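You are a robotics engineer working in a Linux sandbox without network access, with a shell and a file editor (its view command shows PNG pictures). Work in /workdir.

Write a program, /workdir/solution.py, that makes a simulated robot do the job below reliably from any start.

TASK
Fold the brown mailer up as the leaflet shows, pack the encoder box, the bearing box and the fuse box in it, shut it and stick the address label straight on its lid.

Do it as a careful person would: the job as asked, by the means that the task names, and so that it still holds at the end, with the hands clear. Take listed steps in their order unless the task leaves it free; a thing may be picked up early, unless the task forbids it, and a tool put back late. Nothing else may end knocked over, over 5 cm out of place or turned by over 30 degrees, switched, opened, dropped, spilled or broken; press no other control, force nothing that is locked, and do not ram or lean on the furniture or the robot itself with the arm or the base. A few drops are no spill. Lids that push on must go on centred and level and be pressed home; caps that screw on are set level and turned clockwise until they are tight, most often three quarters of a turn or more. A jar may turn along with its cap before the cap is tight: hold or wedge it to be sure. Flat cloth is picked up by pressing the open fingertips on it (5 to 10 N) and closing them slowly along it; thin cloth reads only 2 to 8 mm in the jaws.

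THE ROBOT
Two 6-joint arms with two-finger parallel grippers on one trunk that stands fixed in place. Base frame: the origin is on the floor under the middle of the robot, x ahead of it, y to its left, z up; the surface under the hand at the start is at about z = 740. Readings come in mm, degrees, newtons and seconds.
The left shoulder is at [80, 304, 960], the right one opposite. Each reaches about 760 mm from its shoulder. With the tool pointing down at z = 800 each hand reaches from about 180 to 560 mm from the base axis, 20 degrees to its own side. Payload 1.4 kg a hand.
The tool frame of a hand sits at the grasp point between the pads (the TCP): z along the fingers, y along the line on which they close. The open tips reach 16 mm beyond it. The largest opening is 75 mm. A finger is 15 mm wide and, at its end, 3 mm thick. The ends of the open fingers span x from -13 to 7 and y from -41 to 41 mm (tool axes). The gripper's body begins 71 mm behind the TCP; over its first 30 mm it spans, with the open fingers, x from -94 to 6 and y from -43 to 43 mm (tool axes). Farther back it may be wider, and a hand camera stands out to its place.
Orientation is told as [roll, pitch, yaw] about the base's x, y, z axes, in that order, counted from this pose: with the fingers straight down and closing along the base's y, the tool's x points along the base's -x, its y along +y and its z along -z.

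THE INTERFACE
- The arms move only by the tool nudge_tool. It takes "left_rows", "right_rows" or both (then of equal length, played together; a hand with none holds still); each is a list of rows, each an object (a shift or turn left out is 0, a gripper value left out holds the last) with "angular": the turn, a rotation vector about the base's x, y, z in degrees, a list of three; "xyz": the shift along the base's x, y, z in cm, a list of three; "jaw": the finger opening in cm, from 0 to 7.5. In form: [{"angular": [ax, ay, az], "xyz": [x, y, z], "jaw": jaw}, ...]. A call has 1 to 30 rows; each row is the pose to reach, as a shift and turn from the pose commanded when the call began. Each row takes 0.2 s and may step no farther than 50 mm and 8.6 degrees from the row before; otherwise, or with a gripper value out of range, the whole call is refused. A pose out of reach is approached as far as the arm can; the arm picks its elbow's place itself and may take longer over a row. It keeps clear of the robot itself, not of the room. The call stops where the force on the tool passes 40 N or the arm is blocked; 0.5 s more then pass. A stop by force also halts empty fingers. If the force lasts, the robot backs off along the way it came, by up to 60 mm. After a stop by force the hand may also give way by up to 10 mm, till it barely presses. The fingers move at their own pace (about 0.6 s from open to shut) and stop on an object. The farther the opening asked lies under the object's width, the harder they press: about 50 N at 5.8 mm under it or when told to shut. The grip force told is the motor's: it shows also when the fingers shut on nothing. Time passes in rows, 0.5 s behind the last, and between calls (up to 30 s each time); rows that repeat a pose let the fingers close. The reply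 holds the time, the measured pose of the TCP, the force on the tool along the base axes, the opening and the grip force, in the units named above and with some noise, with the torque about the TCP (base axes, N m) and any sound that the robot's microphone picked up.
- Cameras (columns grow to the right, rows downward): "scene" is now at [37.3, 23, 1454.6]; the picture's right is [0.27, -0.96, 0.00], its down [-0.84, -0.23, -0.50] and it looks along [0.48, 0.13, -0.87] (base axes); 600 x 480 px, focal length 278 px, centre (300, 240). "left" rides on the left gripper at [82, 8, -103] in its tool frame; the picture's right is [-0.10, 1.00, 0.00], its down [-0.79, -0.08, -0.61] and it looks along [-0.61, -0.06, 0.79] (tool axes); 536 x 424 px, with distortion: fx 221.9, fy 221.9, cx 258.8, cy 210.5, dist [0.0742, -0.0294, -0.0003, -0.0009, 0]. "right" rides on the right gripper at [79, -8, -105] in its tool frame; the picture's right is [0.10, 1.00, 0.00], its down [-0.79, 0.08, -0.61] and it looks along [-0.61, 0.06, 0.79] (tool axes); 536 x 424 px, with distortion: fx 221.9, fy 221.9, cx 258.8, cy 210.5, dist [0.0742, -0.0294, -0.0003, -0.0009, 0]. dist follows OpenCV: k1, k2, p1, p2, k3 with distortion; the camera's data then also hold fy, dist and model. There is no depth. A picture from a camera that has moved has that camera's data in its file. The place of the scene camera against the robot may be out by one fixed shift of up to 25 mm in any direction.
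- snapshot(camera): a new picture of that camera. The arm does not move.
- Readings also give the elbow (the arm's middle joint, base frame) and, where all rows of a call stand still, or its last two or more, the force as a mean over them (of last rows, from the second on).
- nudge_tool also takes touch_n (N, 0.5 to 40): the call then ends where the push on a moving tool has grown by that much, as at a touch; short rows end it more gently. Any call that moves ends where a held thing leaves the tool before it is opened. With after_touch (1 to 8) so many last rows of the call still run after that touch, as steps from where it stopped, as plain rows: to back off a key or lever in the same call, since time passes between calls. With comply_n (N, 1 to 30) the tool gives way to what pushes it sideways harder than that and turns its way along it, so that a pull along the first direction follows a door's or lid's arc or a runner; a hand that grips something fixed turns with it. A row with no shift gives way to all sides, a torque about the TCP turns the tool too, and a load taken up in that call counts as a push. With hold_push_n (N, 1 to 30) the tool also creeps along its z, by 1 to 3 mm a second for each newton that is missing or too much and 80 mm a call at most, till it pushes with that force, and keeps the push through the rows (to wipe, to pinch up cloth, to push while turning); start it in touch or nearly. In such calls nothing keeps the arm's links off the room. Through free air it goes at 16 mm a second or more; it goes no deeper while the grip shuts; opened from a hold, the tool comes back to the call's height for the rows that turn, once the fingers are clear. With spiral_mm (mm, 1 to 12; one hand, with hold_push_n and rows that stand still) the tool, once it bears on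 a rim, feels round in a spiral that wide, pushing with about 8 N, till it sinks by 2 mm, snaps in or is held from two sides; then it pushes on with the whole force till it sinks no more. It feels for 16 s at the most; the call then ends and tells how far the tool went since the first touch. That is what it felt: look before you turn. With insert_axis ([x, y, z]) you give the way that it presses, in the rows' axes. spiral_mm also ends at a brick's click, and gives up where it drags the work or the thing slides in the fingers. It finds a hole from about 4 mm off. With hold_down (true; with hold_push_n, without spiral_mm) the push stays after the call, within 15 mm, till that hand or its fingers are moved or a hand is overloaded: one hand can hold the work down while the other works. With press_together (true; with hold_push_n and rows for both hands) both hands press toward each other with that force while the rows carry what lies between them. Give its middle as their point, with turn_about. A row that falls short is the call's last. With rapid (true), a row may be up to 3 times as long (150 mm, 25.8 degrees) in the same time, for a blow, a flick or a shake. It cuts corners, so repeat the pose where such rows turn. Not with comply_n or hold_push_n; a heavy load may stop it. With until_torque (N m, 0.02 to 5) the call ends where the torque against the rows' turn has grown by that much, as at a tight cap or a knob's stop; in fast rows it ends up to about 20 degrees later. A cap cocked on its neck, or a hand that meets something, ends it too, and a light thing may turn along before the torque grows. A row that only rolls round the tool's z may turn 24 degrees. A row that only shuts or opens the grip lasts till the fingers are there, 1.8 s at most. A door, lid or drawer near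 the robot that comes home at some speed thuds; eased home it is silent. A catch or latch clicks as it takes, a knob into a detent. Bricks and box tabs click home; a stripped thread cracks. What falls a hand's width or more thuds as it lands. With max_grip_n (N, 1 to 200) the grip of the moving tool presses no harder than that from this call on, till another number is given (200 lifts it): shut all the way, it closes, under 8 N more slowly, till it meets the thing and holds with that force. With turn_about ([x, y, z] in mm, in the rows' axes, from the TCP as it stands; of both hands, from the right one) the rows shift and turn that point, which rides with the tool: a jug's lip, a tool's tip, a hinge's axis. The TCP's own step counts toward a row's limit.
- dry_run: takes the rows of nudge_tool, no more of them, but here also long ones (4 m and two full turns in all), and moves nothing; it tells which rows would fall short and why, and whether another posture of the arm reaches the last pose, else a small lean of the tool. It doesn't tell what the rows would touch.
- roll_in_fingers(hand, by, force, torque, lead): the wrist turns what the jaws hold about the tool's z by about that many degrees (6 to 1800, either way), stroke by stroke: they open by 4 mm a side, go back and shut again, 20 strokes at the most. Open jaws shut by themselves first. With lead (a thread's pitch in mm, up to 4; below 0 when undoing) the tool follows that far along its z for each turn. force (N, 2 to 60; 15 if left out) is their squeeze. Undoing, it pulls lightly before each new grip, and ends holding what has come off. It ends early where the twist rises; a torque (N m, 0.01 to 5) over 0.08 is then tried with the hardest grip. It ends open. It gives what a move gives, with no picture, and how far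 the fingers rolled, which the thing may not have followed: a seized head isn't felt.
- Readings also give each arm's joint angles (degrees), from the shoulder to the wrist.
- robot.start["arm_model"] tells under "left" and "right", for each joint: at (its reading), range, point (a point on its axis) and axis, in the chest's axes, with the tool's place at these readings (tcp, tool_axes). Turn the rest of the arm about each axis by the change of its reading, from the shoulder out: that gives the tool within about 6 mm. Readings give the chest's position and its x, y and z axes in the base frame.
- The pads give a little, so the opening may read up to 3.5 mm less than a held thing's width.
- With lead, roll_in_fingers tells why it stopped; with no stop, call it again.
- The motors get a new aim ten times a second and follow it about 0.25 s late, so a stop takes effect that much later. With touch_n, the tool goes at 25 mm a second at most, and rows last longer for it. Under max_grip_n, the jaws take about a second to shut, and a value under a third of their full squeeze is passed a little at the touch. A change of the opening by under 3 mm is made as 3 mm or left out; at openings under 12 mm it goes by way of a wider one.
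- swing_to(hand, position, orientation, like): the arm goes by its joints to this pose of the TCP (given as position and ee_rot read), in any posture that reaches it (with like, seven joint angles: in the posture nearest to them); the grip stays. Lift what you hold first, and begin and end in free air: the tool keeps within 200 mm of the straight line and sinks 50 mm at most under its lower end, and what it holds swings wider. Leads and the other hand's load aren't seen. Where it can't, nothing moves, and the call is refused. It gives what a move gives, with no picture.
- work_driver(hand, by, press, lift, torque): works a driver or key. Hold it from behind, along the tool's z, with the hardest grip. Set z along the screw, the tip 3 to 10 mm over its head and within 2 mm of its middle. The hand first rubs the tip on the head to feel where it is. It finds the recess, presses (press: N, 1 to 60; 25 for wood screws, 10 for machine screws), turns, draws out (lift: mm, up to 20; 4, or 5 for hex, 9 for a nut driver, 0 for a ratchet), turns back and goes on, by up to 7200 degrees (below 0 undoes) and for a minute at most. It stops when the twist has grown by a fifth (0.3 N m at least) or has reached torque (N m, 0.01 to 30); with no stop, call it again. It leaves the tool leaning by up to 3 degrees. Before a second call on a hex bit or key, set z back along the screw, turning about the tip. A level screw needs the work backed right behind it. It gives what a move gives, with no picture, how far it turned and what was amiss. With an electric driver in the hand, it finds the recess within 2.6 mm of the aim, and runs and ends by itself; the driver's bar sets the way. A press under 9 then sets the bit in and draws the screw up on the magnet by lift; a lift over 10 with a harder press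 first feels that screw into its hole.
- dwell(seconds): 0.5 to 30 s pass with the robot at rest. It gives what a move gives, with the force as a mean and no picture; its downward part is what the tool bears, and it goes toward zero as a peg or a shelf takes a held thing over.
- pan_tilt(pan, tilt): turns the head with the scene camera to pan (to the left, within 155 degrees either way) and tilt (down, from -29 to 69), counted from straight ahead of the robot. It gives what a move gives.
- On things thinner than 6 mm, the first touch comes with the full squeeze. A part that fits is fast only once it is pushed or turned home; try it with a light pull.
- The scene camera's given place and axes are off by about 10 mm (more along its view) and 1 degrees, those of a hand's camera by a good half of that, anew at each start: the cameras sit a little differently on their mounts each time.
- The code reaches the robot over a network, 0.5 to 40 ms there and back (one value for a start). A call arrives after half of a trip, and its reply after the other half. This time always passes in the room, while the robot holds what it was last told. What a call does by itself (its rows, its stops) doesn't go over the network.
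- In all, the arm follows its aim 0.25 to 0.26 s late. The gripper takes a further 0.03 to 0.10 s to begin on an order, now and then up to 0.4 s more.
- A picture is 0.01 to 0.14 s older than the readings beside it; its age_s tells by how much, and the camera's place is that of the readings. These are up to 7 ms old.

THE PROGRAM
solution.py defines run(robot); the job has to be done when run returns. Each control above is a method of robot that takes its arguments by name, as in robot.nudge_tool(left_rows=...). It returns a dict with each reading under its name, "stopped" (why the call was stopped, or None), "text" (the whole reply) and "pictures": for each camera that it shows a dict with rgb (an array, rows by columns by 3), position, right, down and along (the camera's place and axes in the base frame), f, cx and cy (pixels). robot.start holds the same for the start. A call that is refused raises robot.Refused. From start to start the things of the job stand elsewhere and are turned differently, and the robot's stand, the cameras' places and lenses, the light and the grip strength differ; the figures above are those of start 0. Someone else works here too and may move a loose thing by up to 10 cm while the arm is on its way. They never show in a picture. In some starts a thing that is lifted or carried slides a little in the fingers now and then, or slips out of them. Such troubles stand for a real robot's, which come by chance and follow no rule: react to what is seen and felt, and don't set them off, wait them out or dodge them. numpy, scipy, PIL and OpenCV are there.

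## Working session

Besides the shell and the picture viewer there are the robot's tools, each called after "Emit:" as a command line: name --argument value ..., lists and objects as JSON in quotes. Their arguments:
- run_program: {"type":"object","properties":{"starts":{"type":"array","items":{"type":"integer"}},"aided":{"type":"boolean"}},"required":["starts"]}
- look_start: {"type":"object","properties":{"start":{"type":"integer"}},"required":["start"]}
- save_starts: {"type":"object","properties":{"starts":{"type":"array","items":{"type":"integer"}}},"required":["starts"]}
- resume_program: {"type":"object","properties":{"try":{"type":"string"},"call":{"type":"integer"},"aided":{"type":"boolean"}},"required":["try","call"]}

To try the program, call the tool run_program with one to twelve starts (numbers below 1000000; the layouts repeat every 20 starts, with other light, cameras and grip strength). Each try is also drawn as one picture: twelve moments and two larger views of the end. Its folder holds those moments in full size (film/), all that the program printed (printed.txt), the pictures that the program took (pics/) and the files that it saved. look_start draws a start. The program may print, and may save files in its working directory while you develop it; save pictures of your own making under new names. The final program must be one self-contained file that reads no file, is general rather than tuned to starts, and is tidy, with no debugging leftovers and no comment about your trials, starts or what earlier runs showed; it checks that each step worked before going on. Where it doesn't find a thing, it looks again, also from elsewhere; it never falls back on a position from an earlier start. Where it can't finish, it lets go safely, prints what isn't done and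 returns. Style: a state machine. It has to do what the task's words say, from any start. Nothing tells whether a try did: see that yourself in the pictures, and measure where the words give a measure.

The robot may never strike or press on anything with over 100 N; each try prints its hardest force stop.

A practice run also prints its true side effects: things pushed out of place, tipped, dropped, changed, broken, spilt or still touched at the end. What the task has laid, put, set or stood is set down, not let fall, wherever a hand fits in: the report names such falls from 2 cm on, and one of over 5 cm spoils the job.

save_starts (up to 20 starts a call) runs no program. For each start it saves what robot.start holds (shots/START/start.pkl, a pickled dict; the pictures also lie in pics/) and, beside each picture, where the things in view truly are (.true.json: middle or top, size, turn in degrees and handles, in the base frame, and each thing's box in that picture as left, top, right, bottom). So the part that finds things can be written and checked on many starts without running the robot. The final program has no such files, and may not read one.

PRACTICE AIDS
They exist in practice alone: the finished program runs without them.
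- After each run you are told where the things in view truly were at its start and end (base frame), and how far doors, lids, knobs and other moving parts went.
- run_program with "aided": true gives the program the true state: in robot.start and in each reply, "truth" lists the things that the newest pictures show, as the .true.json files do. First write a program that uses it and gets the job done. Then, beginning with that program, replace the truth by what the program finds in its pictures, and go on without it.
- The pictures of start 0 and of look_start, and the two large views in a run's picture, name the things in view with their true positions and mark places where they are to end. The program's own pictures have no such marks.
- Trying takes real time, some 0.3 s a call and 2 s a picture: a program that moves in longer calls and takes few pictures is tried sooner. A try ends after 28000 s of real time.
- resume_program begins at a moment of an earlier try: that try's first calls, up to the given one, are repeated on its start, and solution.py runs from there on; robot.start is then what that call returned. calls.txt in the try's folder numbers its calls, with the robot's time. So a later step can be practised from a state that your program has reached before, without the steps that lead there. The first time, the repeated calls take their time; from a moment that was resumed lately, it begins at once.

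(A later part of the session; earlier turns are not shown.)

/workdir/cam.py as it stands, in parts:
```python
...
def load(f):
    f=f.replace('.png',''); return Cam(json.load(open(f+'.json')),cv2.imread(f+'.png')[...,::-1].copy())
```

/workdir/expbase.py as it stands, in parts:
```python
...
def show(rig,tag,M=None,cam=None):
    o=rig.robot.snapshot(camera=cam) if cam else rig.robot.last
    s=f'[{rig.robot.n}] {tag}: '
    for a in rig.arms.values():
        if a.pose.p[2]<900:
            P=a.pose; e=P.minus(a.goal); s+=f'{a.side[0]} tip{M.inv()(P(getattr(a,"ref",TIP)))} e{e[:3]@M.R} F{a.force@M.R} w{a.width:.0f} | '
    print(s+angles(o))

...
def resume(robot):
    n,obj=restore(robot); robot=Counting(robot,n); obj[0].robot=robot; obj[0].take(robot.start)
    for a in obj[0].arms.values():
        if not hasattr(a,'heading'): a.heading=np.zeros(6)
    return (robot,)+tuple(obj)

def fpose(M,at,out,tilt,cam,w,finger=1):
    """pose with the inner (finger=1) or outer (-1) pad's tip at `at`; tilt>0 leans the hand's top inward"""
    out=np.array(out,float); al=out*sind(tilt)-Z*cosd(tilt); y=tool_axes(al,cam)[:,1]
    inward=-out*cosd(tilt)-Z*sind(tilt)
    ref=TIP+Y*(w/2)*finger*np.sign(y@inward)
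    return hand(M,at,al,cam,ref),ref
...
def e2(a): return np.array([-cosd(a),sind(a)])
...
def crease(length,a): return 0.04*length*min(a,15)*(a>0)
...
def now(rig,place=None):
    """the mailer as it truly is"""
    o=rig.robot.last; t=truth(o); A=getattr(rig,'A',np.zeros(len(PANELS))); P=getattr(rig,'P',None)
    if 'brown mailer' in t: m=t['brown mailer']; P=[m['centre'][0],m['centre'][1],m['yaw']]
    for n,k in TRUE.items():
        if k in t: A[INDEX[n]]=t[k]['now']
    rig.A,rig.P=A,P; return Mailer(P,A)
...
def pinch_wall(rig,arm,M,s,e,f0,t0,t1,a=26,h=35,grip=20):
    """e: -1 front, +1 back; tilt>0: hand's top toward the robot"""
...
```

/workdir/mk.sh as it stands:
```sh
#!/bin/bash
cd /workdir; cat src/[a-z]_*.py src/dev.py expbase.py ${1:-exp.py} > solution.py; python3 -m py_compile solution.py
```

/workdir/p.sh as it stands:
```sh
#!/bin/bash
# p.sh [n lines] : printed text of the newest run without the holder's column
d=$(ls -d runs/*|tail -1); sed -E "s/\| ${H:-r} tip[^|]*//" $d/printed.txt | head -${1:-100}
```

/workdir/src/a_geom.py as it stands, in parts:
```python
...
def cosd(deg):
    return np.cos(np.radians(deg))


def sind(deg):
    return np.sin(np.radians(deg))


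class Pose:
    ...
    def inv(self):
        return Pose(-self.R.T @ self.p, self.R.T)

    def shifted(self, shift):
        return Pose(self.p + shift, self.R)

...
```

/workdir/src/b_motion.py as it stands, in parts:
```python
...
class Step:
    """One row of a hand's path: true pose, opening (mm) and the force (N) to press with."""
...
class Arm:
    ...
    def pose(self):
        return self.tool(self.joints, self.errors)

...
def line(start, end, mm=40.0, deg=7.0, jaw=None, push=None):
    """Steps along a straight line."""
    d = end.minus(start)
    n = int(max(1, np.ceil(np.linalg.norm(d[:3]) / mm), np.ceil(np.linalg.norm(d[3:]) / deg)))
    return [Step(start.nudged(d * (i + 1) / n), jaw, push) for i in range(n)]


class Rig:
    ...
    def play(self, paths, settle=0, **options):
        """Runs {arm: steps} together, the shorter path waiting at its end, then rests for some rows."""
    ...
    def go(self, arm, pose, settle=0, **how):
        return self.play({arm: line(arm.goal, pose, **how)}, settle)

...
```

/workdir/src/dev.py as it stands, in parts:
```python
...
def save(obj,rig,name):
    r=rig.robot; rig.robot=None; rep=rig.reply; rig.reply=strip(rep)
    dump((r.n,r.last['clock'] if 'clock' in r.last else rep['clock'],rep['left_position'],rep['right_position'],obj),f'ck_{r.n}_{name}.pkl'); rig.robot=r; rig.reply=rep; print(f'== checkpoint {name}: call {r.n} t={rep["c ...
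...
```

```bash
cd /workdir && cat src/c_camera.py src/d_mailer.py src/e_fit.py; cat exp.py; cat vt.py
```

```text
# ------------------------------------------------------------------- cameras

CARD_WARMTH = 0.28      # by how much log(red / blue) of the card exceeds the table's


def colour_cast(warmth, light):
    """The table's warmth in a picture that shows both the table and the card."""
    counts = np.histogram(warmth[light > np.percentile(light, 55)], np.arange(-0.3, 0.9, 0.01))[0]
    counts = np.convolve(counts, [1, 2, 3, 2, 1], "same").astype(float)
    shift = round(CARD_WARMTH * 100)
    return (counts[:-shift] * counts[shift:]).argmax() * 0.01 - 0.295


class View:
    """A picture with its lens and the pose of its camera."""

    def __init__(self, picture, cast=None):
        self.rgb = np.asarray(picture["rgb"])
        u, _, v = np.linalg.svd(np.column_stack([picture["right"], picture["down"], picture["along"]]))
        self.pose = Pose(picture["position"], u @ v)
        self.f = np.array([picture["f"], picture.get("fy", picture["f"])], float)
        self.c = np.array([picture["cx"], picture["cy"]], float)
        self.dist = np.array(picture.get("dist", np.zeros(5)), float)
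        self.soft = cv2.GaussianBlur(self.rgb.astype(np.float32), (0, 0), 0.8) + 1
        self.light = self.soft.mean(-1)
        self.warmth = np.log(self.soft[..., 0] / self.soft[..., 2])
        self.cast = float(colour_cast(self.warmth, self.light) if cast is None else cast)
        self.tint = (self.warmth - self.cast) / CARD_WARMTH         # 0 on the table, 1 on the card
        self.brown = self.soft[..., 0] - self.soft[..., 2] * float(np.exp(self.cast))
        self.shade = self.light / np.percentile(self.light, 85)
        self.open = np.ones_like(self.light)
        self.doubt = np.array([1.2] * 3 + [0.2] * 3)                # of the camera's pose: mm and degrees

    def hide(self, cloud, margin):
        """Marks the part of the picture that a convex thing covers."""
        ahead = (cloud - self.pose.p) @ self.pose.R[:, 2] > 5
        if ahead.sum() >= 3:
            hull = cv2.convexHull(np.clip(self.project(cloud[ahead]), -3000, 3000).astype(np.int32))
            cv2.fillConvexPoly(self.open, hull, 0)
            cv2.polylines(self.open, [hull], True, 0, 2 * margin)

    def card(self):
        """At half size: 1 where the picture shows card, -1 where it shows something else, 0 where it cannot tell."""
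        vote = np.clip(3 * self.tint - 1.5, -1, 1) * np.clip(self.shade * 6 - 0.8, 0, 1) * self.open
        vote[self.tint > 3.2] = 0
        return vote[::2, ::2]

    def at(self, pose):
        other = copy.copy(self)
        other.pose = pose
        return other

    def project(self, points):
        local = (np.asarray(points, float) - self.pose.p) @ self.pose.R
        depth = np.maximum(local[..., 2], 1.0)
        x, y = local[..., 0] / depth, local[..., 1] / depth
        r2 = np.minimum(x * x + y * y, 2.6)
        k1, k2, p1, p2, k3 = self.dist
        gain = 1 + r2 * (k1 + r2 * (k2 + r2 * k3))
        return np.stack([x * gain + 2 * p1 * x * y + p2 * (r2 + 2 * x * x),
                         y * gain + p1 * (r2 + 2 * y * y) + 2 * p2 * x * y], -1) * self.f + self.c

    def rays(self, pixels):
        pixels = np.asarray(pixels, float)
        lens = np.array([[self.f[0], 0, self.c[0]], [0, self.f[1], self.c[1]], [0, 0, 1]])
        flat = cv2.undistortPointsIter(pixels.reshape(-1, 1, 2), lens, self.dist, None, None, (3, 30, 1e-6))
        flat = flat.reshape(pixels.shape)
        return np.concatenate([flat, np.ones_like(flat[..., :1])], -1) @ self.pose.R.T

    def on_level(self, pixels, z):
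        rays = self.rays(pixels)
        return self.pose.p + rays * (z - self.pose.p[2]) / rays[..., 2:]

    def inside(self, pixels, border=3):
        height, width = self.light.shape
        return ((pixels >= border) & (pixels < [width - border, height - border])).all(-1)

    def sees(self, points, pixels):
        local = (points - self.pose.p) @ self.pose.R
        return self.inside(pixels) & (local[..., 2] > 0.55 * np.linalg.norm(local, axis=-1))


def sample(image, pixels, outside=np.nan):
    pixels = np.asarray(pixels, np.float32)
    grid = pixels if pixels.ndim == 3 else pixels[None]
    values = cv2.remap(image, grid[..., 0], grid[..., 1], cv2.INTER_LINEAR, borderValue=(outside,) * 4)
    return values if pixels.ndim == 3 else values[0]



# ---------------------------------------------------------------- the mailer
# Its frame lies in the middle of its floor's upper face: x along its length, y toward the lid.
# Panels are drawn where they lie in the flat blank; -1 names its left side and +1 its right.

TABLE, CARD = 740.0, 3.0
HALF_DEPTH, HALF_LENGTH, WALL = 46.5, 88.2, 73.0
EAR_HINGE, WING_HINGE, INNER_HINGE, INNER_END = 85.0, 77.0, 168.1, 239.5
LID_HINGE, TUCK_HINGE = 119.4, 209.1
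EAR = [(85, 49.7), (123, 49.7), (126.7, 53.5), (126.7, 102), (101.5, 116.5), (85, 117.7)]
WING = [(77, 122), (90, 124), (105, 130), (120, 140), (133, 153), (140.7, 161), (140.7, 180.5), (77, 202.5)]


class Panel:
    def __init__(self, name, parent, hinge, out, outline):
        self.name, self.parent = name, parent
        self.hinge = np.array([*hinge, -CARD / 2])
        self.out = np.array(out, float)
        self.outline = np.array(outline, float)
        if cv2.contourArea(self.outline.astype(np.float32), True) < 0:
            self.outline = self.outline[::-1]


def across(half):
    """An outline that is the same left and right."""
    return half + [(-x, y) for x, y in half[::-1]]


def side_panels(s):
    strip = lambda half: [(s * x, y) for x, y in half] + [(s * x, -y) for x, y in half[::-1]]
    return [
        Panel(("outer", s), "floor", (s * HALF_LENGTH, 0), s * X, strip([(88.2, 48), (161.5, 48)])),
        Panel(("top", s), ("outer", s), (s * 161.2, 0), s * X, strip([(161.2, 44), (168.1, 43.7)])),
        Panel(("inner", s), ("top", s), (s * INNER_HINGE, 0), s * X,
              strip([(168.1, 43.6), (239.4, 41.1), (239.4, 9), (243, 7)])),
        Panel(("ear", s, -1), ("wall", -1), (s * EAR_HINGE, 0), s * X, [(s * x, -y) for x, y in EAR]),
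        Panel(("ear", s, 1), ("wall", 1), (s * EAR_HINGE, 0), s * X, [(s * x, y) for x, y in EAR]),
        Panel(("wing", s), "lid", (s * WING_HINGE, 0), s * X, [(s * x, y) for x, y in WING])]


PANELS = [
    Panel("floor", None, (0, 0), X, across([(88.2, -46.5), (88.2, 46.5)])),
    Panel(("wall", -1), "floor", (0, -HALF_DEPTH), -Y, across([(85, -46.5), (85, -119), (11, -119), (8, -111), (1, -108)])),
    Panel(("wall", 1), "floor", (0, HALF_DEPTH), Y, across([(85, 46.5), (85, 119.4)])),
    Panel("lid", ("wall", 1), (0, LID_HINGE), Y, across([(77.4, 119.4), (77.4, 209.6)])),
    Panel("tuck", "lid", (0, TUCK_HINGE), Y, across([(72, 209.1), (71, 257), (69, 264), (64, 271), (57, 275)])),
] + side_panels(-1) + side_panels(1)
INDEX = {panel.name: i for i, panel in enumerate(PANELS)}


def rim_samples(spacing=4.0, phase=0.5):
    """Points on the panels' borders, the outward direction at each and the panel it belongs to."""
    points, outward, owner = [], [], []
    for i, panel in enumerate(PANELS):
        for a, b in zip(panel.outline, np.roll(panel.outline, -1, 0)):
            n = int(np.linalg.norm(b - a) / spacing) + (phase == 0)
            for k in range(n):
                points.append([*(a + (b - a) * (k + phase) / n), -CARD / 2])
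                outward.append(unit([b[1] - a[1], a[0] - b[0], 0]))
                owner.append(i)
    return np.array(points), np.array(outward), np.array(owner)


def panel_map():
    """For each half millimetre of the flat blank, the panel there, or -1."""
    chart = np.full((1200, 1200), -1, np.int16)
    for i, panel in enumerate(PANELS):
        cv2.fillPoly(chart, [np.round((panel.outline + 300) * 32).astype(np.int32)], i, shift=4)
    return chart


RIM, RIM_OUT, RIM_PANEL = rim_samples()
CORNERS, _, CORNER_PANEL = rim_samples(45.0, 0.0)
PANEL_MAP = panel_map()


class Mailer:
    """Where the mailer lies and how far each of its creases is bent."""

    def __init__(self, place, angles=None):
        self.place = np.array(place, float)
        self.angles = np.zeros(len(PANELS)) if angles is None else np.array(angles, float)
        self.pose = flat_pose(place[0], place[1], TABLE + CARD, place[2])
        self.frames = [self.pose]
        for panel, angle in zip(PANELS[1:], self.angles[1:]):
            R = turn(np.array([panel.out[1], -panel.out[0], 0]) * angle)
            self.frames.append(self.frames[INDEX[panel.parent]] * Pose(panel.hinge - R @ panel.hinge, R))
        self.origins = np.array([frame.p for frame in self.frames])
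        self.axes = np.array([frame.R for frame in self.frames])

    def __getitem__(self, name):
        return self.angles[INDEX[name]]

    def frame(self, name):
        return self.frames[INDEX[name]]

    def bent(self, changes):
        angles = self.angles.copy()
        for name, angle in changes.items():
            angles[INDEX[name]] = angle
        return Mailer(self.place, angles)

    def locate(self, points, owners):
        return self.origins[owners] + np.einsum("nij,nj->ni", self.axes[owners], points)

    def changed(self, change):
        return Mailer(self.place + change[:3], self.angles + change[3:])

    def silhouette(self, view):
        """The pixels that it covers, at half size."""
        mask = np.zeros_like(view.light[::2, ::2], np.uint8)
        pixels = np.round(np.clip(view.project(self.locate(CORNERS, CORNER_PANEL)), -4000, 4000) * 8).astype(np.int32)
        for i in range(len(PANELS)):
            cv2.fillPoly(mask, [pixels[CORNER_PANEL == i]], 1, shift=4)
        return mask > 0

    def covers(self, eye, rays, faces=(0, -CARD)):
        """Which rays from the eye meet the card."""
        start = np.einsum("pij,pi->pj", self.axes, eye - self.origins)[:, None]
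        way = rays @ self.axes
        hit = np.zeros(len(rays), bool)
        for z in faces:
            reach = (z - start[..., 2]) / (way[..., 2] + 1e-9)
            cell = np.clip((start[..., :2] + way[..., :2] * reach[..., None] + 300) * 2 + 0.5, 0, 1199).astype(int)
            hit |= ((PANEL_MAP[cell[..., 1], cell[..., 0]] == np.arange(len(PANELS))[:, None]) & (reach > 0)).any(0)
        return hit


class Contour:
    """The points at which a view should see the card against something else."""

    def __init__(self, view, mailer):
        axes = mailer.axes[RIM_PANEL]
        eye = np.einsum("nij,ni->nj", axes, view.pose.p - mailer.origins[RIM_PANEL]) - RIM
        face = -np.sign(eye[:, 2] * (eye * RIM_OUT).sum(1))
        points = RIM + Z * face[:, None] * CARD / 2
        world = mailer.locate(points, RIM_PANEL)
        pixels = view.project(world)
        tangent = view.project(mailer.locate(points + np.cross(Z, RIM_OUT), RIM_PANEL)) - pixels
        normal = unit(np.c_[-tangent[:, 1], tangent[:, 0]] + 1e-9)
        inward = view.project(mailer.locate(points - 0.2 * RIM_OUT - Z * face[:, None] * 0.2, RIM_PANEL)) - pixels
        normal *= -np.sign((normal * inward).sum(1, keepdims=True))
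        keep = np.nonzero(view.sees(world, pixels) & (np.linalg.norm(tangent, axis=1) > 0.12))[0]
        for gap in (2.0, 5.0):
            if len(keep):
                keep = keep[~mailer.covers(view.pose.p, view.rays(pixels[keep] + gap * normal[keep]))]
        self.index, self.points, self.owners = keep, points[keep], RIM_PANEL[keep]
        self.pixels, self.normal = pixels[keep], normal[keep]
        self.weight = np.minimum(np.linalg.norm(tangent[keep], axis=1), 1) ** 0.5

    def select(self, chosen):
        for name, values in list(vars(self).items()):
            setattr(self, name, values[chosen])
        return self

    def match(self, view, reach):
        """Moves each pixel to the nearby border of the card's colour, and drops those that find none."""
        offsets = np.arange(-reach - 2, reach + 2.01, 0.5)
        strips = self.pixels[:, None] + self.normal[:, None] * offsets[:, None]
        brown, tint, shade, free = (sample(image, strips, 0) for image in (view.brown, view.tint, view.shade, view.open))
        step = brown[:, :-6] - brown[:, 6:]
        strength = np.clip(tint[:, :-8], 0, 1) - np.clip(tint[:, 8:], 0, 1)
        strength[(np.minimum(free[:, 8:], free[:, :-8]) < 1) | (shade[:, 8:] < 0.3)] = 0
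        best = (strength * (1 - 0.3 * (offsets[4:-4] / (reach + 1)) ** 2)).argmax(1)
        step = np.where(np.abs(np.arange(step.shape[1]) - 1 - best[:, None]) <= 4, step, 0)
        weight = np.maximum(step - 0.7 * step.max(1, keepdims=True), 0) + 1e-9
        self.pixels = self.pixels + self.normal * ((weight * offsets[3:-3]).sum(1) / weight.sum(1))[:, None]
        return self.select(strength[np.arange(len(best)), best] > 0.4)

    def misses(self, view, mailer):
        return ((view.project(mailer.locate(self.points, self.owners)) - self.pixels) * self.normal).sum(1)


# ------------------------------------------------- fitting it to the pictures

PIXEL_NOISE = 2.0       # of one border point, allowing for the errors that its neighbours share


def doubts(shift=0.0, yaw=0.0, angles=()):
    """The spread of the mailer's place and of the named creases' angles."""
    doubt = np.r_[shift, shift, yaw, np.zeros(len(PANELS))]
    for name in angles:
        doubt[3 + INDEX[name]] = angles[name]
    return doubt


def slopes(function, x, step=0.05):
    value = function(x)
    return value, np.column_stack([(function(x + step * way) - value) / step for way in np.eye(len(x))])


def robust_step(misses, J, x, spread, scale):
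    """The change of x that best removes the misses, outliers aside, and the information it rests on."""
    change = np.zeros(len(x))
    for _ in range(6):
        weight = 1 / (1 + ((misses + J @ change) / scale) ** 2)
        information = J.T @ (J * weight[:, None])
        change = -np.linalg.solve(information + np.diag(spread ** -2.0), J.T @ (misses * weight) + x / spread ** 2)
    return change, information


class Fit:
    """Lays the mailer onto some views, each unknown held near its guess by its spread."""

    def __init__(self, views, guess, doubt):
        self.given, self.guess, self.free = views, guess, np.nonzero(doubt)[0]
        self.spread = np.concatenate([doubt[self.free]] + [view.doubt for view in views])
        self.x = np.zeros(len(self.spread))
        self.search()
        for reach in (9, 6, 4, 3):
            self.refine(reach)
        self.mailer, self.views = self.state(self.x)

    def state(self, x):
        change = np.zeros(3 + len(PANELS))
        change[self.free] = x[:len(self.free)]
        nudges = x[len(self.free):].reshape(-1, 6)
        return self.guess.changed(change), [v.at(v.pose.nudged(six)) for v, six in zip(self.given, nudges)]

    def search(self):
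        """Tries the doubtful unknowns one by one for the silhouette that holds the most card."""
        votes = [view.card() for view in self.given]

        def score(x):
            mailer, views = self.state(x)
            held = sum(vote[mailer.silhouette(view)].sum() for vote, view in zip(votes, views))
            return held - 5 * ((x / self.spread) ** 2).sum()

        best = score(self.x)
        for share in (0.8, 0.4, 0.2, 0.1):
            for i in np.nonzero(self.spread * share > 0.7)[0]:
                tries = [self.x + np.eye(len(self.x))[i] * self.spread[i] * share * k for k in (-3, -2, -1, 1, 2, 3)]
                scores = [score(x) for x in tries]
                if max(scores) > best:
                    best, self.x = max(scores), tries[int(np.argmax(scores))]

    def refine(self, reach):
        mailer, views = self.state(self.x)
        expected = [Contour(view, mailer) for view in views]
        self.expected = sum(len(c.index) for c in expected)
        self.contours = [c.match(view, reach) for c, view in zip(expected, views)]

        def misses(x):
            mailer, views = self.state(x)
            return np.concatenate([c.misses(v, mailer) * c.weight for c, v in zip(self.contours, views)]) / PIXEL_NOISE

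        value, J = slopes(misses, self.x)
        change, self.information = robust_step(value, J, self.x, self.spread, reach / 4 / PIXEL_NOISE)
        self.x = self.x + change
        self.agreeing = int((np.abs(value + J @ change) * PIXEL_NOISE < 1).sum())

    def spread_left(self):
        """How uncertain the mailer's place and angles still are."""
        variance = np.diag(np.linalg.inv(self.information + np.diag(self.spread ** -2.0)))
        left = np.zeros(3 + len(PANELS))
        left[self.free] = np.sqrt(variance[:len(self.free)])
        return left


# --------------------------------------------------------------- calibration

FINGER_CORNERS = np.array([[5.1, -39.6, 16], [5.1, 39.6, 16]])      # the open fingers' points as their camera sees them


def find_fingertip(view, near):
    """The pixel of a dark finger's point near an expected pixel, or NaN."""
    x0, y0 = np.round(near).astype(int) - [30, 35]
    patch = cv2.resize(view.light[y0:y0 + 75, x0:x0 + 60], None, fx=4, fy=4, interpolation=cv2.INTER_CUBIC)
    dark, bright = np.percentile(patch[-40:], 15), np.percentile(patch[:60], 50)
    labels = cv2.connectedComponents((patch < (dark + bright) / 2).astype(np.uint8))[1]
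    roots = labels[-1][labels[-1] > 0]
    if bright > 1.8 * dark and len(roots):
        ys, xs = np.nonzero(labels == np.bincount(roots).argmax())
        top = ys.min()
        if top >= 4 and np.ptp(xs[ys < top + 30]) <= 70:
            return (np.array([xs[ys < top + 8].mean(), top - 0.5]) + 0.5) / 4 - 0.5 + [x0, y0]
    return np.full(2, np.nan)


class Sighting:
    """Where a hand's camera was against the flat blank, and how well the picture tells it."""

    def __init__(self, arm, view, blank):
        self.arm, self.joints, self.view = arm, view.joints, view
        fit = Fit([view], blank, doubts())
        self.camera, self.agreeing = blank.pose.inv() * fit.views[0].pose, fit.agreeing
        spread = np.linalg.inv(fit.information + 1e-4 * np.eye(6)) + np.diag([0.3] * 3 + [0.06] * 3) ** 2
        self.weight = np.linalg.cholesky(np.linalg.inv(spread)).T
        expected = view.at(arm.mount.nudged(arm.errors[12:])).project(FINGER_CORNERS)
        self.tips = np.array([find_fingertip(view, pixel) for pixel in expected])

    def misses(self, errors, blank):
        tips = self.view.at(self.arm.mount.nudged(errors[12:])).project(FINGER_CORNERS) - self.tips
        pose = self.arm.camera(self.joints, errors).minus(blank.pose * self.camera)
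        return np.r_[self.weight @ pose, np.nan_to_num(tips).ravel() / 1.5]


def calibrate(arms, sightings, blank):
    """Sets the arms' errors to agree with the sightings; returns the blank's place and the typical miss."""
    spread = np.r_[30, 30, 10, np.tile(ERROR_SPREAD, len(arms))]
    errors = lambda x: dict(zip(arms, x[3:].reshape(len(arms), -1) + USUAL_ERRORS))

    def misses(x):
        placed, each = Mailer(blank.place + x[:3]), errors(x)
        return np.concatenate([s.misses(each[s.arm], placed) for s in sightings])

    x = np.zeros(len(spread))
    for scale in (50, 10, 3, 2):
        value, J = slopes(misses, x)
        x = x + robust_step(value, J, x, spread, scale)[0]
    for arm in arms:
        arm.errors = errors(x)[arm]
    return Mailer(blank.place + x[:3]), float(np.median(np.abs(misses(x).reshape(-1, 10)[:, :6])))
def run(robot):
    robot,rig,M=resume(robot); L,R=rig.left,rig.right
    pinch_wall(rig,L,now(rig).pose,-1,-1,0,30,-25)
    pinch_wall(rig,L,now(rig).pose,-1,-1,now(rig)['wall',-1],35,-25)
    save((rig,M),rig,'wall')
    rig.go(L,L.goal.shifted(M.R@[-100,0,20]))
    f=Flap(rig,L,now(rig).pose,[-168,0,0],-X,71.4,88,-Y,60); f.crack(62)
    rig.go(L,L.goal.shifted(M.R@[-15,0,40]),settle=1); show(rig,'free',M)
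    save((rig,M),rig,'crack')
    m=now(rig); t2=m['top',-1]+m['inner',-1]
    curl(rig,L,m.pose,-1,(0,t2),[(15,32,40,0,0),(35,42,40,0,0),(55,52,40,75,0),(75,62,42,75,0),(85,80,40,75,1),(88,110,25,75,1),(90,140,10,75,1),(90,175,1,75,1)])
    rig.play({L:[Step(L.goal,jaw=0)]*3},settle=2,max_grip_n=20); show(rig,'pinch',M,'left')
    save((rig,M),rig,'closed')
    rig.play({L:[Step(L.goal,jaw=30)]*3},settle=2); show(rig,'open',M,'left')
    rig.go(L,L.goal.shifted(Z*100),mm=15,settle=1); show(rig,'free',M,'left')
from solution import *
import json,time,sys
def lv(f):
    f=f.replace('.png','').replace('.json',''); d=json.load(open(f+'.json')); d['rgb']=cv2.imread(f+'.png')[...,::-1].copy(); return View(d)
def last(k=-1): return sorted(glob.glob('/workdir/runs/*'))[k]
def sheet(ims,cols,out='v/a.png',scale=1):
    h=max(i.shape[0] for i in ims); w=max(i.shape[1] for i in ims)
    ims=[np.pad(i,((0,h-i.shape[0]),(0,w-i.shape[1]),(0,0))) for i in ims]
    while len(ims)%cols: ims.append(ims[0]*0)
    S=np.vstack([np.hstack(ims[i:i+cols]) for i in range(0,len(ims),cols)])
    cv2.imwrite(out,cv2.resize(S,None,fx=scale,fy=scale,interpolation=cv2.INTER_AREA if scale<1 else cv2.INTER_CUBIC)[...,::-1])
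def gam(i,g=.7): return (255*(i/255.)**g).astype('u1')
def pic(f,crop=(130,90,470,360)):
    im=gam(cv2.imread(f)[...,::-1])
    if 'scene' in f: im=cv2.resize(im[crop[1]:crop[3],crop[0]:crop[2]],(536,424),interpolation=cv2.INTER_CUBIC)
    else: im=im[::-1,::-1]
    im=np.ascontiguousarray(im); cv2.putText(im,os.path.basename(f)[:-4],(4,416),0,.55,(255,255,0),2); return im
if __name__=='__main__':
    # vt.py run from to [cols] [scale]
    a=sys.argv; d=last() if a[1]=='.' else glob.glob(f'/workdir/runs/{a[1]}*')[0]
    fs=[f for f in sorted(glob.glob(d+'/pics/*.png'),key=lambda f:int(os.path.basename(f).split('_')[0])) if int(a[2])<=int(os.path.basename(f).split('_')[0])<=int(a[3])]
    print(len(fs)); sheet([pic(f) for f in fs],int(a[4]) if len(a)>4 else 3,scale=float(a[5]) if len(a)>5 else .8)
def tru(s):
    o={}
    for c in('left','right','scene'):
        d=json.load(open(f'/workdir/shots/{s}/pics/000_{c}.true.json')); o.update({t['name']:t for t in d['things']})
    return o
```

View /workdir/start0/pics/000_scene.png

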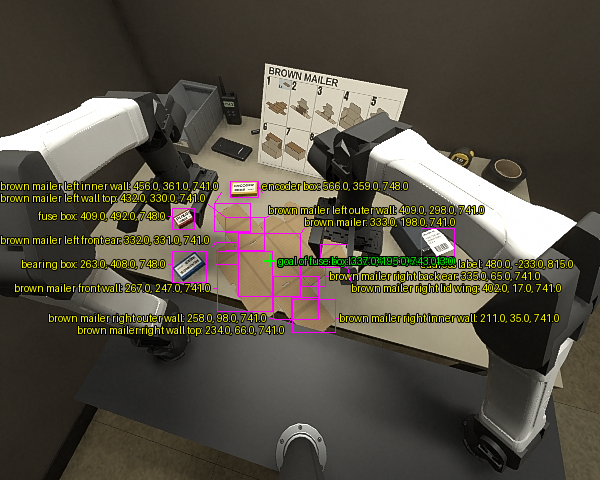

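```bash
cd /workdir; ls runs; ls runs/031_start4; cat shots/4/pics/000_scene.true.json | python3 -c "
import json,sys
for t in json.load(sys.stdin): print(t)" | cut -c1-500
```

```text
002_start4
003_start4
004_start4
004_start8
005_start19
005_start3
005_start4
006_start4
007_start4
008_start4
009_start4
010_start4
011_start4
012_start4
013_start4
014_start4
015_start4
016_start4
017_start4
018_start4
019_start4
020_start4
021_start4
022_start4
023_start19
023_start4
023_start8
024_start4
024_start8
025_start4
026_start4
027_start4
028_start11
028_start4
028_start8
029_start4
030_start4
031_start4
calls.txt
ck_52_wall.pkl
ck_60_crack.pkl
ck_71_closed.pkl
film
film.png
log.pkl
pics
printed.txt
solution.py
time_s
things
```

View /workdir/runs/031_start4/film.png

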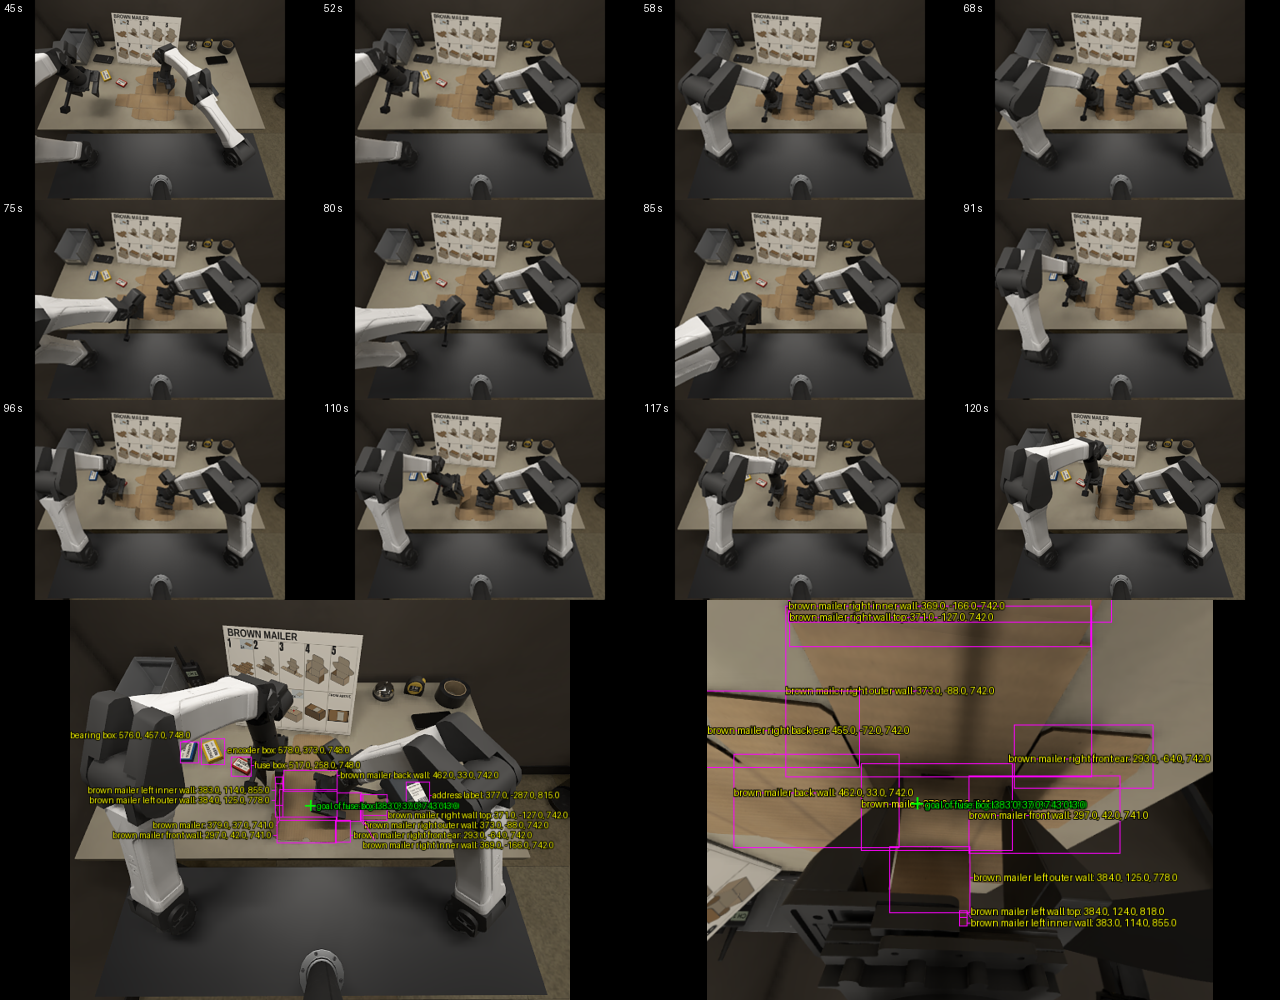

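```bash
cd /workdir && ./p.sh 60 | cut -c1-220; ls runs/031_start4/things runs/031_start4/film v; python3 - <<'E'
import json
d=json.load(open('/workdir/shots/4/pics/000_scene.true.json'))
for t in d['things']: print({k:v for k,v in t.items() if k!='box'})
E
```

```text
restored /workdir/runs/030_start4/ck_44_ear.pkl 0.2
call cut short: None ["left hand out of reach, approached as far as the arm can: row 6 (row 6: the arm would meet the robot's body; short by 7.0 mm and 1.0 degrees)"]
[45] over ear: l tip[ -87.7 -106.5   65.3] e[0. 0. 0.] F[-0.1 -0.4  2.5] w50 | M[380, 38, 741] -93 t0 Lfe=67
call cut short: None ["left hand out of reach, approached as far as the arm can: row 1 (row 1: the arm would meet the robot's body; short by 27.0 mm and 2.0 degrees)"]
[46] pinched: l tip[ -87.5 -104.1   65.7] e[0. 0. 0.] F[0.3 1.2 1.3] w30 | M[380, 38, 741] -93 t0 Lfe=67
call cut short: None ["left hand out of reach, approached as far as the arm can: row 1 (row 1: the arm would meet the robot's body; short by 25.0 mm and 2.0 degrees)"]
[48] free: l tip[ -94.  -134.8  112.2] e[-4.5 -1.3 -4.9] F[-1.6  0.7 -3.1] w30 | M[380, 38, 741] -93 t0 Lfe=67
call cut short: None ["left hand out of reach, approached as far as the arm can: row 2 (row 2: the arm would meet the robot's body; short by 14.0 mm and 2.0 degrees)"]
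[49] over ear: l tip[ -98.7 -124.9   72.8] e[0. 0. 0.] F[1.  0.2 1.6] w50 | M[380, 38, 741] -93 t0 Lfe=67
call cut short: None ["left hand out of reach, approached as far as the arm can: row 1 (row 1: the arm would meet the robot's body; short by 37.0 mm and 2.0 degrees)"]
[50] pinched: l tip[ -96.  -120.3   74.7] e[0. 0. 0.] F[-0.4 -0.9  1.5] w32 | M[380, 38, 741] -93 t0 Lfe=67
call cut short: None ["left hand out of reach, approached as far as the arm can: row 1 (row 1: the arm would meet the robot's body; short by 35.0 mm and 2.0 degrees)"]
[52] free: l tip[ -99.6 -151.5  120.9] e[-4.   2.2 -3.6] F[-1.5  0.2 -2.3] w30 | M[380, 38, 741] -93 t0 Lfe=67
== checkpoint wall: call 52 t=84.2
call cut short: None ["left hand out of reach, approached as far as the arm can: row 3 (row 3: the arm would meet the robot's body; short by 32.0 mm and 1.0 degrees)"]
[55] down: l tip[-250.3   -7.1   -3. ] e[-5.8 -7.2 -0.3] F[-0.1 -2.   9.5] w60 | M[380, 38, 741] -93 t0 
[56] edge: l tip[-245.6   -7.5   -3.8] e[-6.1 -7.6 -1.2] F[-5.5 -2.6  4.5] w61 | M[380, 38, 741] -93 t0 
[57] lift30: l tip[-236.9   -8.8   24.9] e[-4.4 -8.9 -8.7] F[-6.4 -0.6 -1.6] w61 | M[380, 38, 741] -93 t0 Lt=11 Li=11
[58] lift62: l tip[-218.1   -8.3   52.4] e[-13.2  -8.5 -10.1] F[-5.1 -0.2  0.4] w61 | M[379, 38, 741] -93 t0 Lt=15 Li=33
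[59] off: l tip[-253.3   -8.3   24.7] e[-9.3 -8.2 -8.2] F[1.3 0.8 1.4] w60 | M[379, 38, 741] -93 t0 Lt=2 Li=12
[60] free: l tip[-265.1  -14.7   70. ] e[-7.2 -9.4 -2.9] F[ 1.3 -0.9 -2.2] w60 | M[379, 38, 741] -93 t0 Lt=2 Li=12
== checkpoint crack: call 60 t=97.6
[61] behind: l tip[-233.7   -8.5   -2.2] e[-8.9 -8.  -4.2] F[-5.   4.2 -0.2] w0 | M[379, 38, 741] -93 t0 Lt=2 Li=12
[62] curl[15. 32. 40.  0.  0.]: l tip[-211.4   -8.3   42.7] e[-10.6  -7.8  -6. ] F[-3.7  5.1 -2.1] w0 | M[379, 38, 741] -93 t0 Lo=5 Lt=12 Li=29
[63] curl[35. 42. 40.  0.  0.]: l tip[-174.7   -8.5   80. ] e[-9.8 -8.  -8.3] F[-3.3  4.8 -2.3] w0 | M[379, 38, 741] -93 t0 Lo=26 Lt=15 Li=32
[64] curl[55. 52. 40. 75.  0.]: l tip[-129.7   -9.5  101.5] e[-8.5 -7.9 -6.3] F[-2.2  3.2  0.1] w75 | M[379, 37, 741] -93 t0 Lo=58 Lt=11 Li=26
[65] curl[75. 62. 42. 75.  0.]: l tip[-80.7 -12.2 100.8] e[ -5.6 -10.7  -7.1] F[-1.9  3.6  0. ] w75 | M[379, 37, 741] -93 t0 Lo=88 Lt=8 Li=20 Lfe=67
[66] curl[85. 80. 40. 75.  1.]: l tip[-51.9 -10.3  89. ] e[-2.8 -9.2 -3.1] F[-0.9  0.4  2.7] w58 | M[379, 37, 741] -93 t0 Lo=108 Lt=7 Li=19 Lfe=67
[67] curl[ 88. 110.  25.  75.   1.]: l tip[-43.7 -11.5  64. ] e[ -1.3 -10.5  -2. ] F[-1.2 -4.5  1.8] w52 | M[379, 37, 741] -93 t0 Lo=125 Lt=4 Li=14 Lfe=67
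[68] curl[ 90. 140.  10.  75.   1.]: l tip[-53.1 -10.5  41.3] e[-2.3 -9.4 -1.4] F[-2.5 -5.2  2.4] w38 | M[379, 37, 741] -93 t0 Lo=132 Lt=-2 Li=6 Lfe=67
[69] curl[ 90. 175.   1.  75.   1.]: l tip[-82.5 -12.1  24.1] e[ -8.1 -11.3  -4.2] F[-3.8 -5.4  2.1] w14 | M[379, 37, 741] -93 t0 Lo=109 Lt=2 Li=11 Lfe=67
[71] pinch: l tip[-80.5 -13.8  23.3] e[-7.2 -9.8 -5. ] F[-1.5 -2.3  0.3] w0 | M[379, 37, 741] -93 t0 Lo=104 Lt=3 Li=13 Lfe=67
== checkpoint closed: call 71 t=116.5
[73] open: l tip[-81.9 -13.7  22.7] e[-8.5 -9.7 -5.6] F[-1.1 -1.5 -1.8] w30 | M[379, 37, 741] -93 t0 Lo=122 Lt=3 Li=13 Lfe=67
[75] free: l tip[-83.2 -13.  121.9] e[-9.7 -9.1 -6.2] F[-0.2  0.1 -3.4] w30 | M[379, 37, 741] -93 t0 Lo=91 Lt=3 Li=13
runs/031_start4/film:
00_45s.png
01_52s.png
02_58s.png
03_68s.png
04_75s.png
05_80s.png
06_85s.png
07_91s.png
08_96s.png
09_110s.png
10_117s.png
11_120s.png

v:
a.png
b.png
mosaic.png
sc0.png
sc12.png
sc18.png
sc6.png
{'name': 'brown mailer', 'centre': [381.0, 39.0, 741.0], 'size': [176.0, 93.0, 3.0], 'yaw': -94.0, 'tilt': 0, 'foot_top_z': [740.0, 743.0]}
{'name': 'encoder box', 'centre': [578.0, 373.0, 748.0], 'size': [85.0, 52.0, 16.0], 'yaw': 28.0, 'tilt': 0, 'foot_top_z': [740.0, 756.0]}
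{'name': 'brown mailer inside', 'top': [385.0, 39.0, 743.0], 'size': [132.0, 66.0], 'yaw': -94.0}
{'name': 'bearing box', 'centre': [576.0, 457.0, 748.0], 'size': [75.0, 48.0, 16.0], 'yaw': 180.0, 'tilt': 0, 'foot_top_z': [740.0, 756.0]}
{'name': 'fuse box', 'centre': [517.0, 258.0, 748.0], 'size': [65.0, 42.0, 16.0], 'yaw': -120.0, 'tilt': 0, 'foot_top_z': [740.0, 756.0]}
{'name': 'address label', 'centre': [377.0, -287.0, 815.0], 'size': [55.0, 72.0, 0.0], 'yaw': -67.0, 'tilt': 0, 'foot_top_z': [815.0, 816.0]}
{'name': 'label feeder', 'centre': [420.0, -268.0, 777.0], 'size': [120.0, 118.0, 75.0], 'yaw': -67.0, 'tilt': 0, 'foot_top_z': [740.0, 815.0]}
{'name': 'brown mailer right inner wall', 'centre': [368.0, -165.0, 741.0], 'handles': [[367.0, -193.0, 741.0]], 'moves': 'turns', 'axis': [-1.0, 0.06, 0.0], 'pivot': [371.0, -129.0, 741.0], 'now': -0.0, 'shut_open': [90.0, 0.0]}
{'name': 'brown mailer right wall top', 'centre': [371.0, -126.0, 741.0], 'moves': 'turns', 'axis': [-1.0, 0.06, 0.0], 'pivot': [371.0, -122.0, 741.0], 'now': -0.0, 'shut_open': [90.0, 0.0]}
{'name': 'brown mailer right outer wall', 'centre': [373.0, -86.0, 741.0], 'moves': 'turns', 'axis': [-1.0, 0.06, 0.0], 'pivot': [376.0, -49.0, 741.0], 'now': -0.0, 'shut_open': [90.0, 0.0]}
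{'name': 'brown mailer right front ear', 'centre': [293.0, -61.0, 741.0], 'handles': [[296.0, -76.0, 741.0]], 'moves': 'turns', 'axis': [-1.0, 0.06, 0.0], 'pivot': [292.0, -41.0, 741.0], 'now': -0.0, 'shut_open': [90.0, 0.0]}
{'name': 'brown mailer right back ear', 'centre': [456.0, -71.0, 741.0], 'handles': [[451.0, -85.0, 741.0]], 'moves': 'turns', 'axis': [-1.0, 0.06, 0.0], 'pivot': [459.0, -51.0, 741.0], 'now': 0.0, 'shut_open': [90.0, 0.0]}
{'name': 'brown mailer left inner wall', 'centre': [394.0, 242.0, 741.0], 'handles': [[395.0, 271.0, 741.0]], 'moves': 'turns', 'axis': [1.0, -0.06, 0.0], 'pivot': [391.0, 207.0, 741.0], 'now': -0.0, 'shut_open': [90.0, 0.0]}
{'name': 'brown mailer right lid wing', 'centre': [537.0, -74.0, 741.0], 'handles': [[542.0, -104.0, 741.0]], 'moves': 'turns', 'axis': [-1.0, 0.06, 0.0], 'pivot': [539.0, -48.0, 741.0], 'now': 0.0, 'shut_open': [90.0, 0.0]}ls: cannot access 'runs/031_start4/things': No such file or directory
```

```bash
cd /workdir && cat >> expbase.py <<'E'

class Plane:
    """2-D work across a crease: x inward from the hinge, z up from it"""
    def __init__(s,rig,arm,M,hinge,out,cam=-Y):
        s.rig,s.arm,s.M,s.hinge,s.out,s.cam=rig,arm,M,np.array([hinge[0],hinge[1],-1.5]),np.array(out,float),cam
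    def P(s,xz,t,w):
        p,s.arm.ref=fpose(s.M,s.hinge-s.out*xz[0]+Z*xz[1],s.out,-t,s.cam,w,-1); return p
    def W(s,f): return s.M.R@(-s.out*f[0]+Z*f[1])
    def tip(s):
        p=s.M.inv()(s.arm.pose(s.arm.ref))-s.hinge; return np.array([-p@s.out,p[2]])
    def lift(s,L,length,top,w=60,F=6,deep=14,tilt=18,t0=4):
        rig,arm,P,W,M=s.rig,s.arm,s.P,s.W,s.M; n=lambda a:e2(a+90); z0=-1.2
        at=lambda r,z:P((-r,z),t0,w)
        rig.play({arm:line(arm.goal,at(L+14,95),jaw=w)+line(at(L+14,95),at(L+5,12),mm=25)},settle=1)
        rig.play({arm:line(arm.goal,at(L+5,z0),mm=5)+[Step(at(L+5,z0),push=W((0,-4)))]},settle=1); show(rig,'down',M)
        rig.play({arm:[Step(at(L+2,z0),push=W((F*.5,-4)))]+[Step(at(L,z0),push=W((F,-k))) for k in (3,2,1)]},settle=1); show(rig,'edge',M)
        L=L-np.clip(s.tip()[0]+L,-3,6)
        def arc(a):
            k=np.interp(a,[55,95],[0,1]); t=np.interp(a,[30,80],[t0,tilt])
            return Step(P(e2(a)*(L-deep*k)+n(a)*(z0-.3*k),t,w),push=W(-e2(a)*F*(1-k)+n(a)*crease(length,a)/(L-deep*k)))
        A=np.r_[np.arange(4,min(top,40),4.),np.linspace(40,top,int((top-40)/6)+1)]
        for i in range(0,len(A),6): rig.play({arm:[arc(a) for a in A[i:i+6]]},settle=1); show(rig,f'lift{A[i:i+6][-1]:.0f}',M)
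        return arc
    def close(s,t1,t2,r=50):
        rig,arm,P,W,M=s.rig,s.arm,s.P,s.W,s.M
        def st(a,t,d,w,gap=0):
            # the outer pad touches the wall's top corner, tip d past it
            c=73*e2(a)-1.5*e2(a+90); f=np.array([sind(t),-cosd(t)]); y=np.array([cosd(t),sind(t)])
            return Step(P(c+f*d-y*gap,t,w),jaw=w)
        t=min(45,90-t1)
        S=st(t1,t,-45,60,5).pose
        rig.play({arm:line(arm.goal,S.shifted(Z*40),jaw=60)+line(S.shifted(Z*40),S,mm=20)},settle=1); show(rig,'ready',M)
        keys=np.array([(t1,t,-45,60,5),(t1,t,12,60,4),(t1+10,min(45,80-t1),18,60,0),(65,27,25,58,0),(90,2,32,56,0),(90,1,45,36,0),(90,0,52,12,0)],float)
        for k0,k1 in zip(keys,keys[1:]):
            rig.play({arm:[st(*(k0+(k1-k0)*x)) for x in np.arange(1,6)/5]},settle=1); show(rig,f'close{k1}',M)
        rig.play({arm:[Step(arm.goal,jaw=0)]},settle=3,max_grip_n=30); show(rig,'pinch',M,arm.side)
        rig.play({arm:[Step(arm.goal,jaw=30)]*2},settle=1,max_grip_n=200); show(rig,'open',M)
        rig.go(arm,arm.goal.shifted(Z*90),mm=20,settle=1); show(rig,'free',M,arm.side)
E
cat > exp.py <<'E'
def run(robot):
    robot,rig,M=resume(robot); L,R=rig.left,rig.right
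    pinch_wall(rig,L,now(rig).pose,-1,-1,0,8,-32)
    pinch_wall(rig,L,now(rig).pose,-1,-1,now(rig)['wall',-1],15,-32)
    pinch_wall(rig,L,now(rig).pose,-1,-1,now(rig)['wall',-1],18,-32)
    save((rig,M),rig,'wall')
    rig.go(L,L.goal.shifted(M.R@[-100,0,20]))
    p=Plane(rig,L,now(rig).pose,[-168,0],-X); p.lift(71.4,88,168,w=45)
    rig.go(L,L.goal.shifted(M.R@[-30,0,100]),mm=20,settle=1); show(rig,'free',M,'left')
    save((rig,M),rig,'inner')
    m=now(rig); p=Plane(rig,L,m.pose,[-88.2,0],-X); p.lift(74.5+7*cosd(m['top',-1]),93,60,w=75,t0=6)
    rig.go(L,L.goal.shifted(M.R@[-50,0,-10]),mm=12); rig.go(L,L.goal.shifted(M.R@[-20,0,80]),settle=1); show(rig,'free',M,'left')
    save((rig,M),rig,'outer')
    m=now(rig); p=Plane(rig,L,m.pose,[-88.2,0],-X); p.close(m['outer',-1],m['top',-1]+m['inner',-1])
    save((rig,M),rig,'closed')
E
./mk.sh
```

```text
(no output)
```

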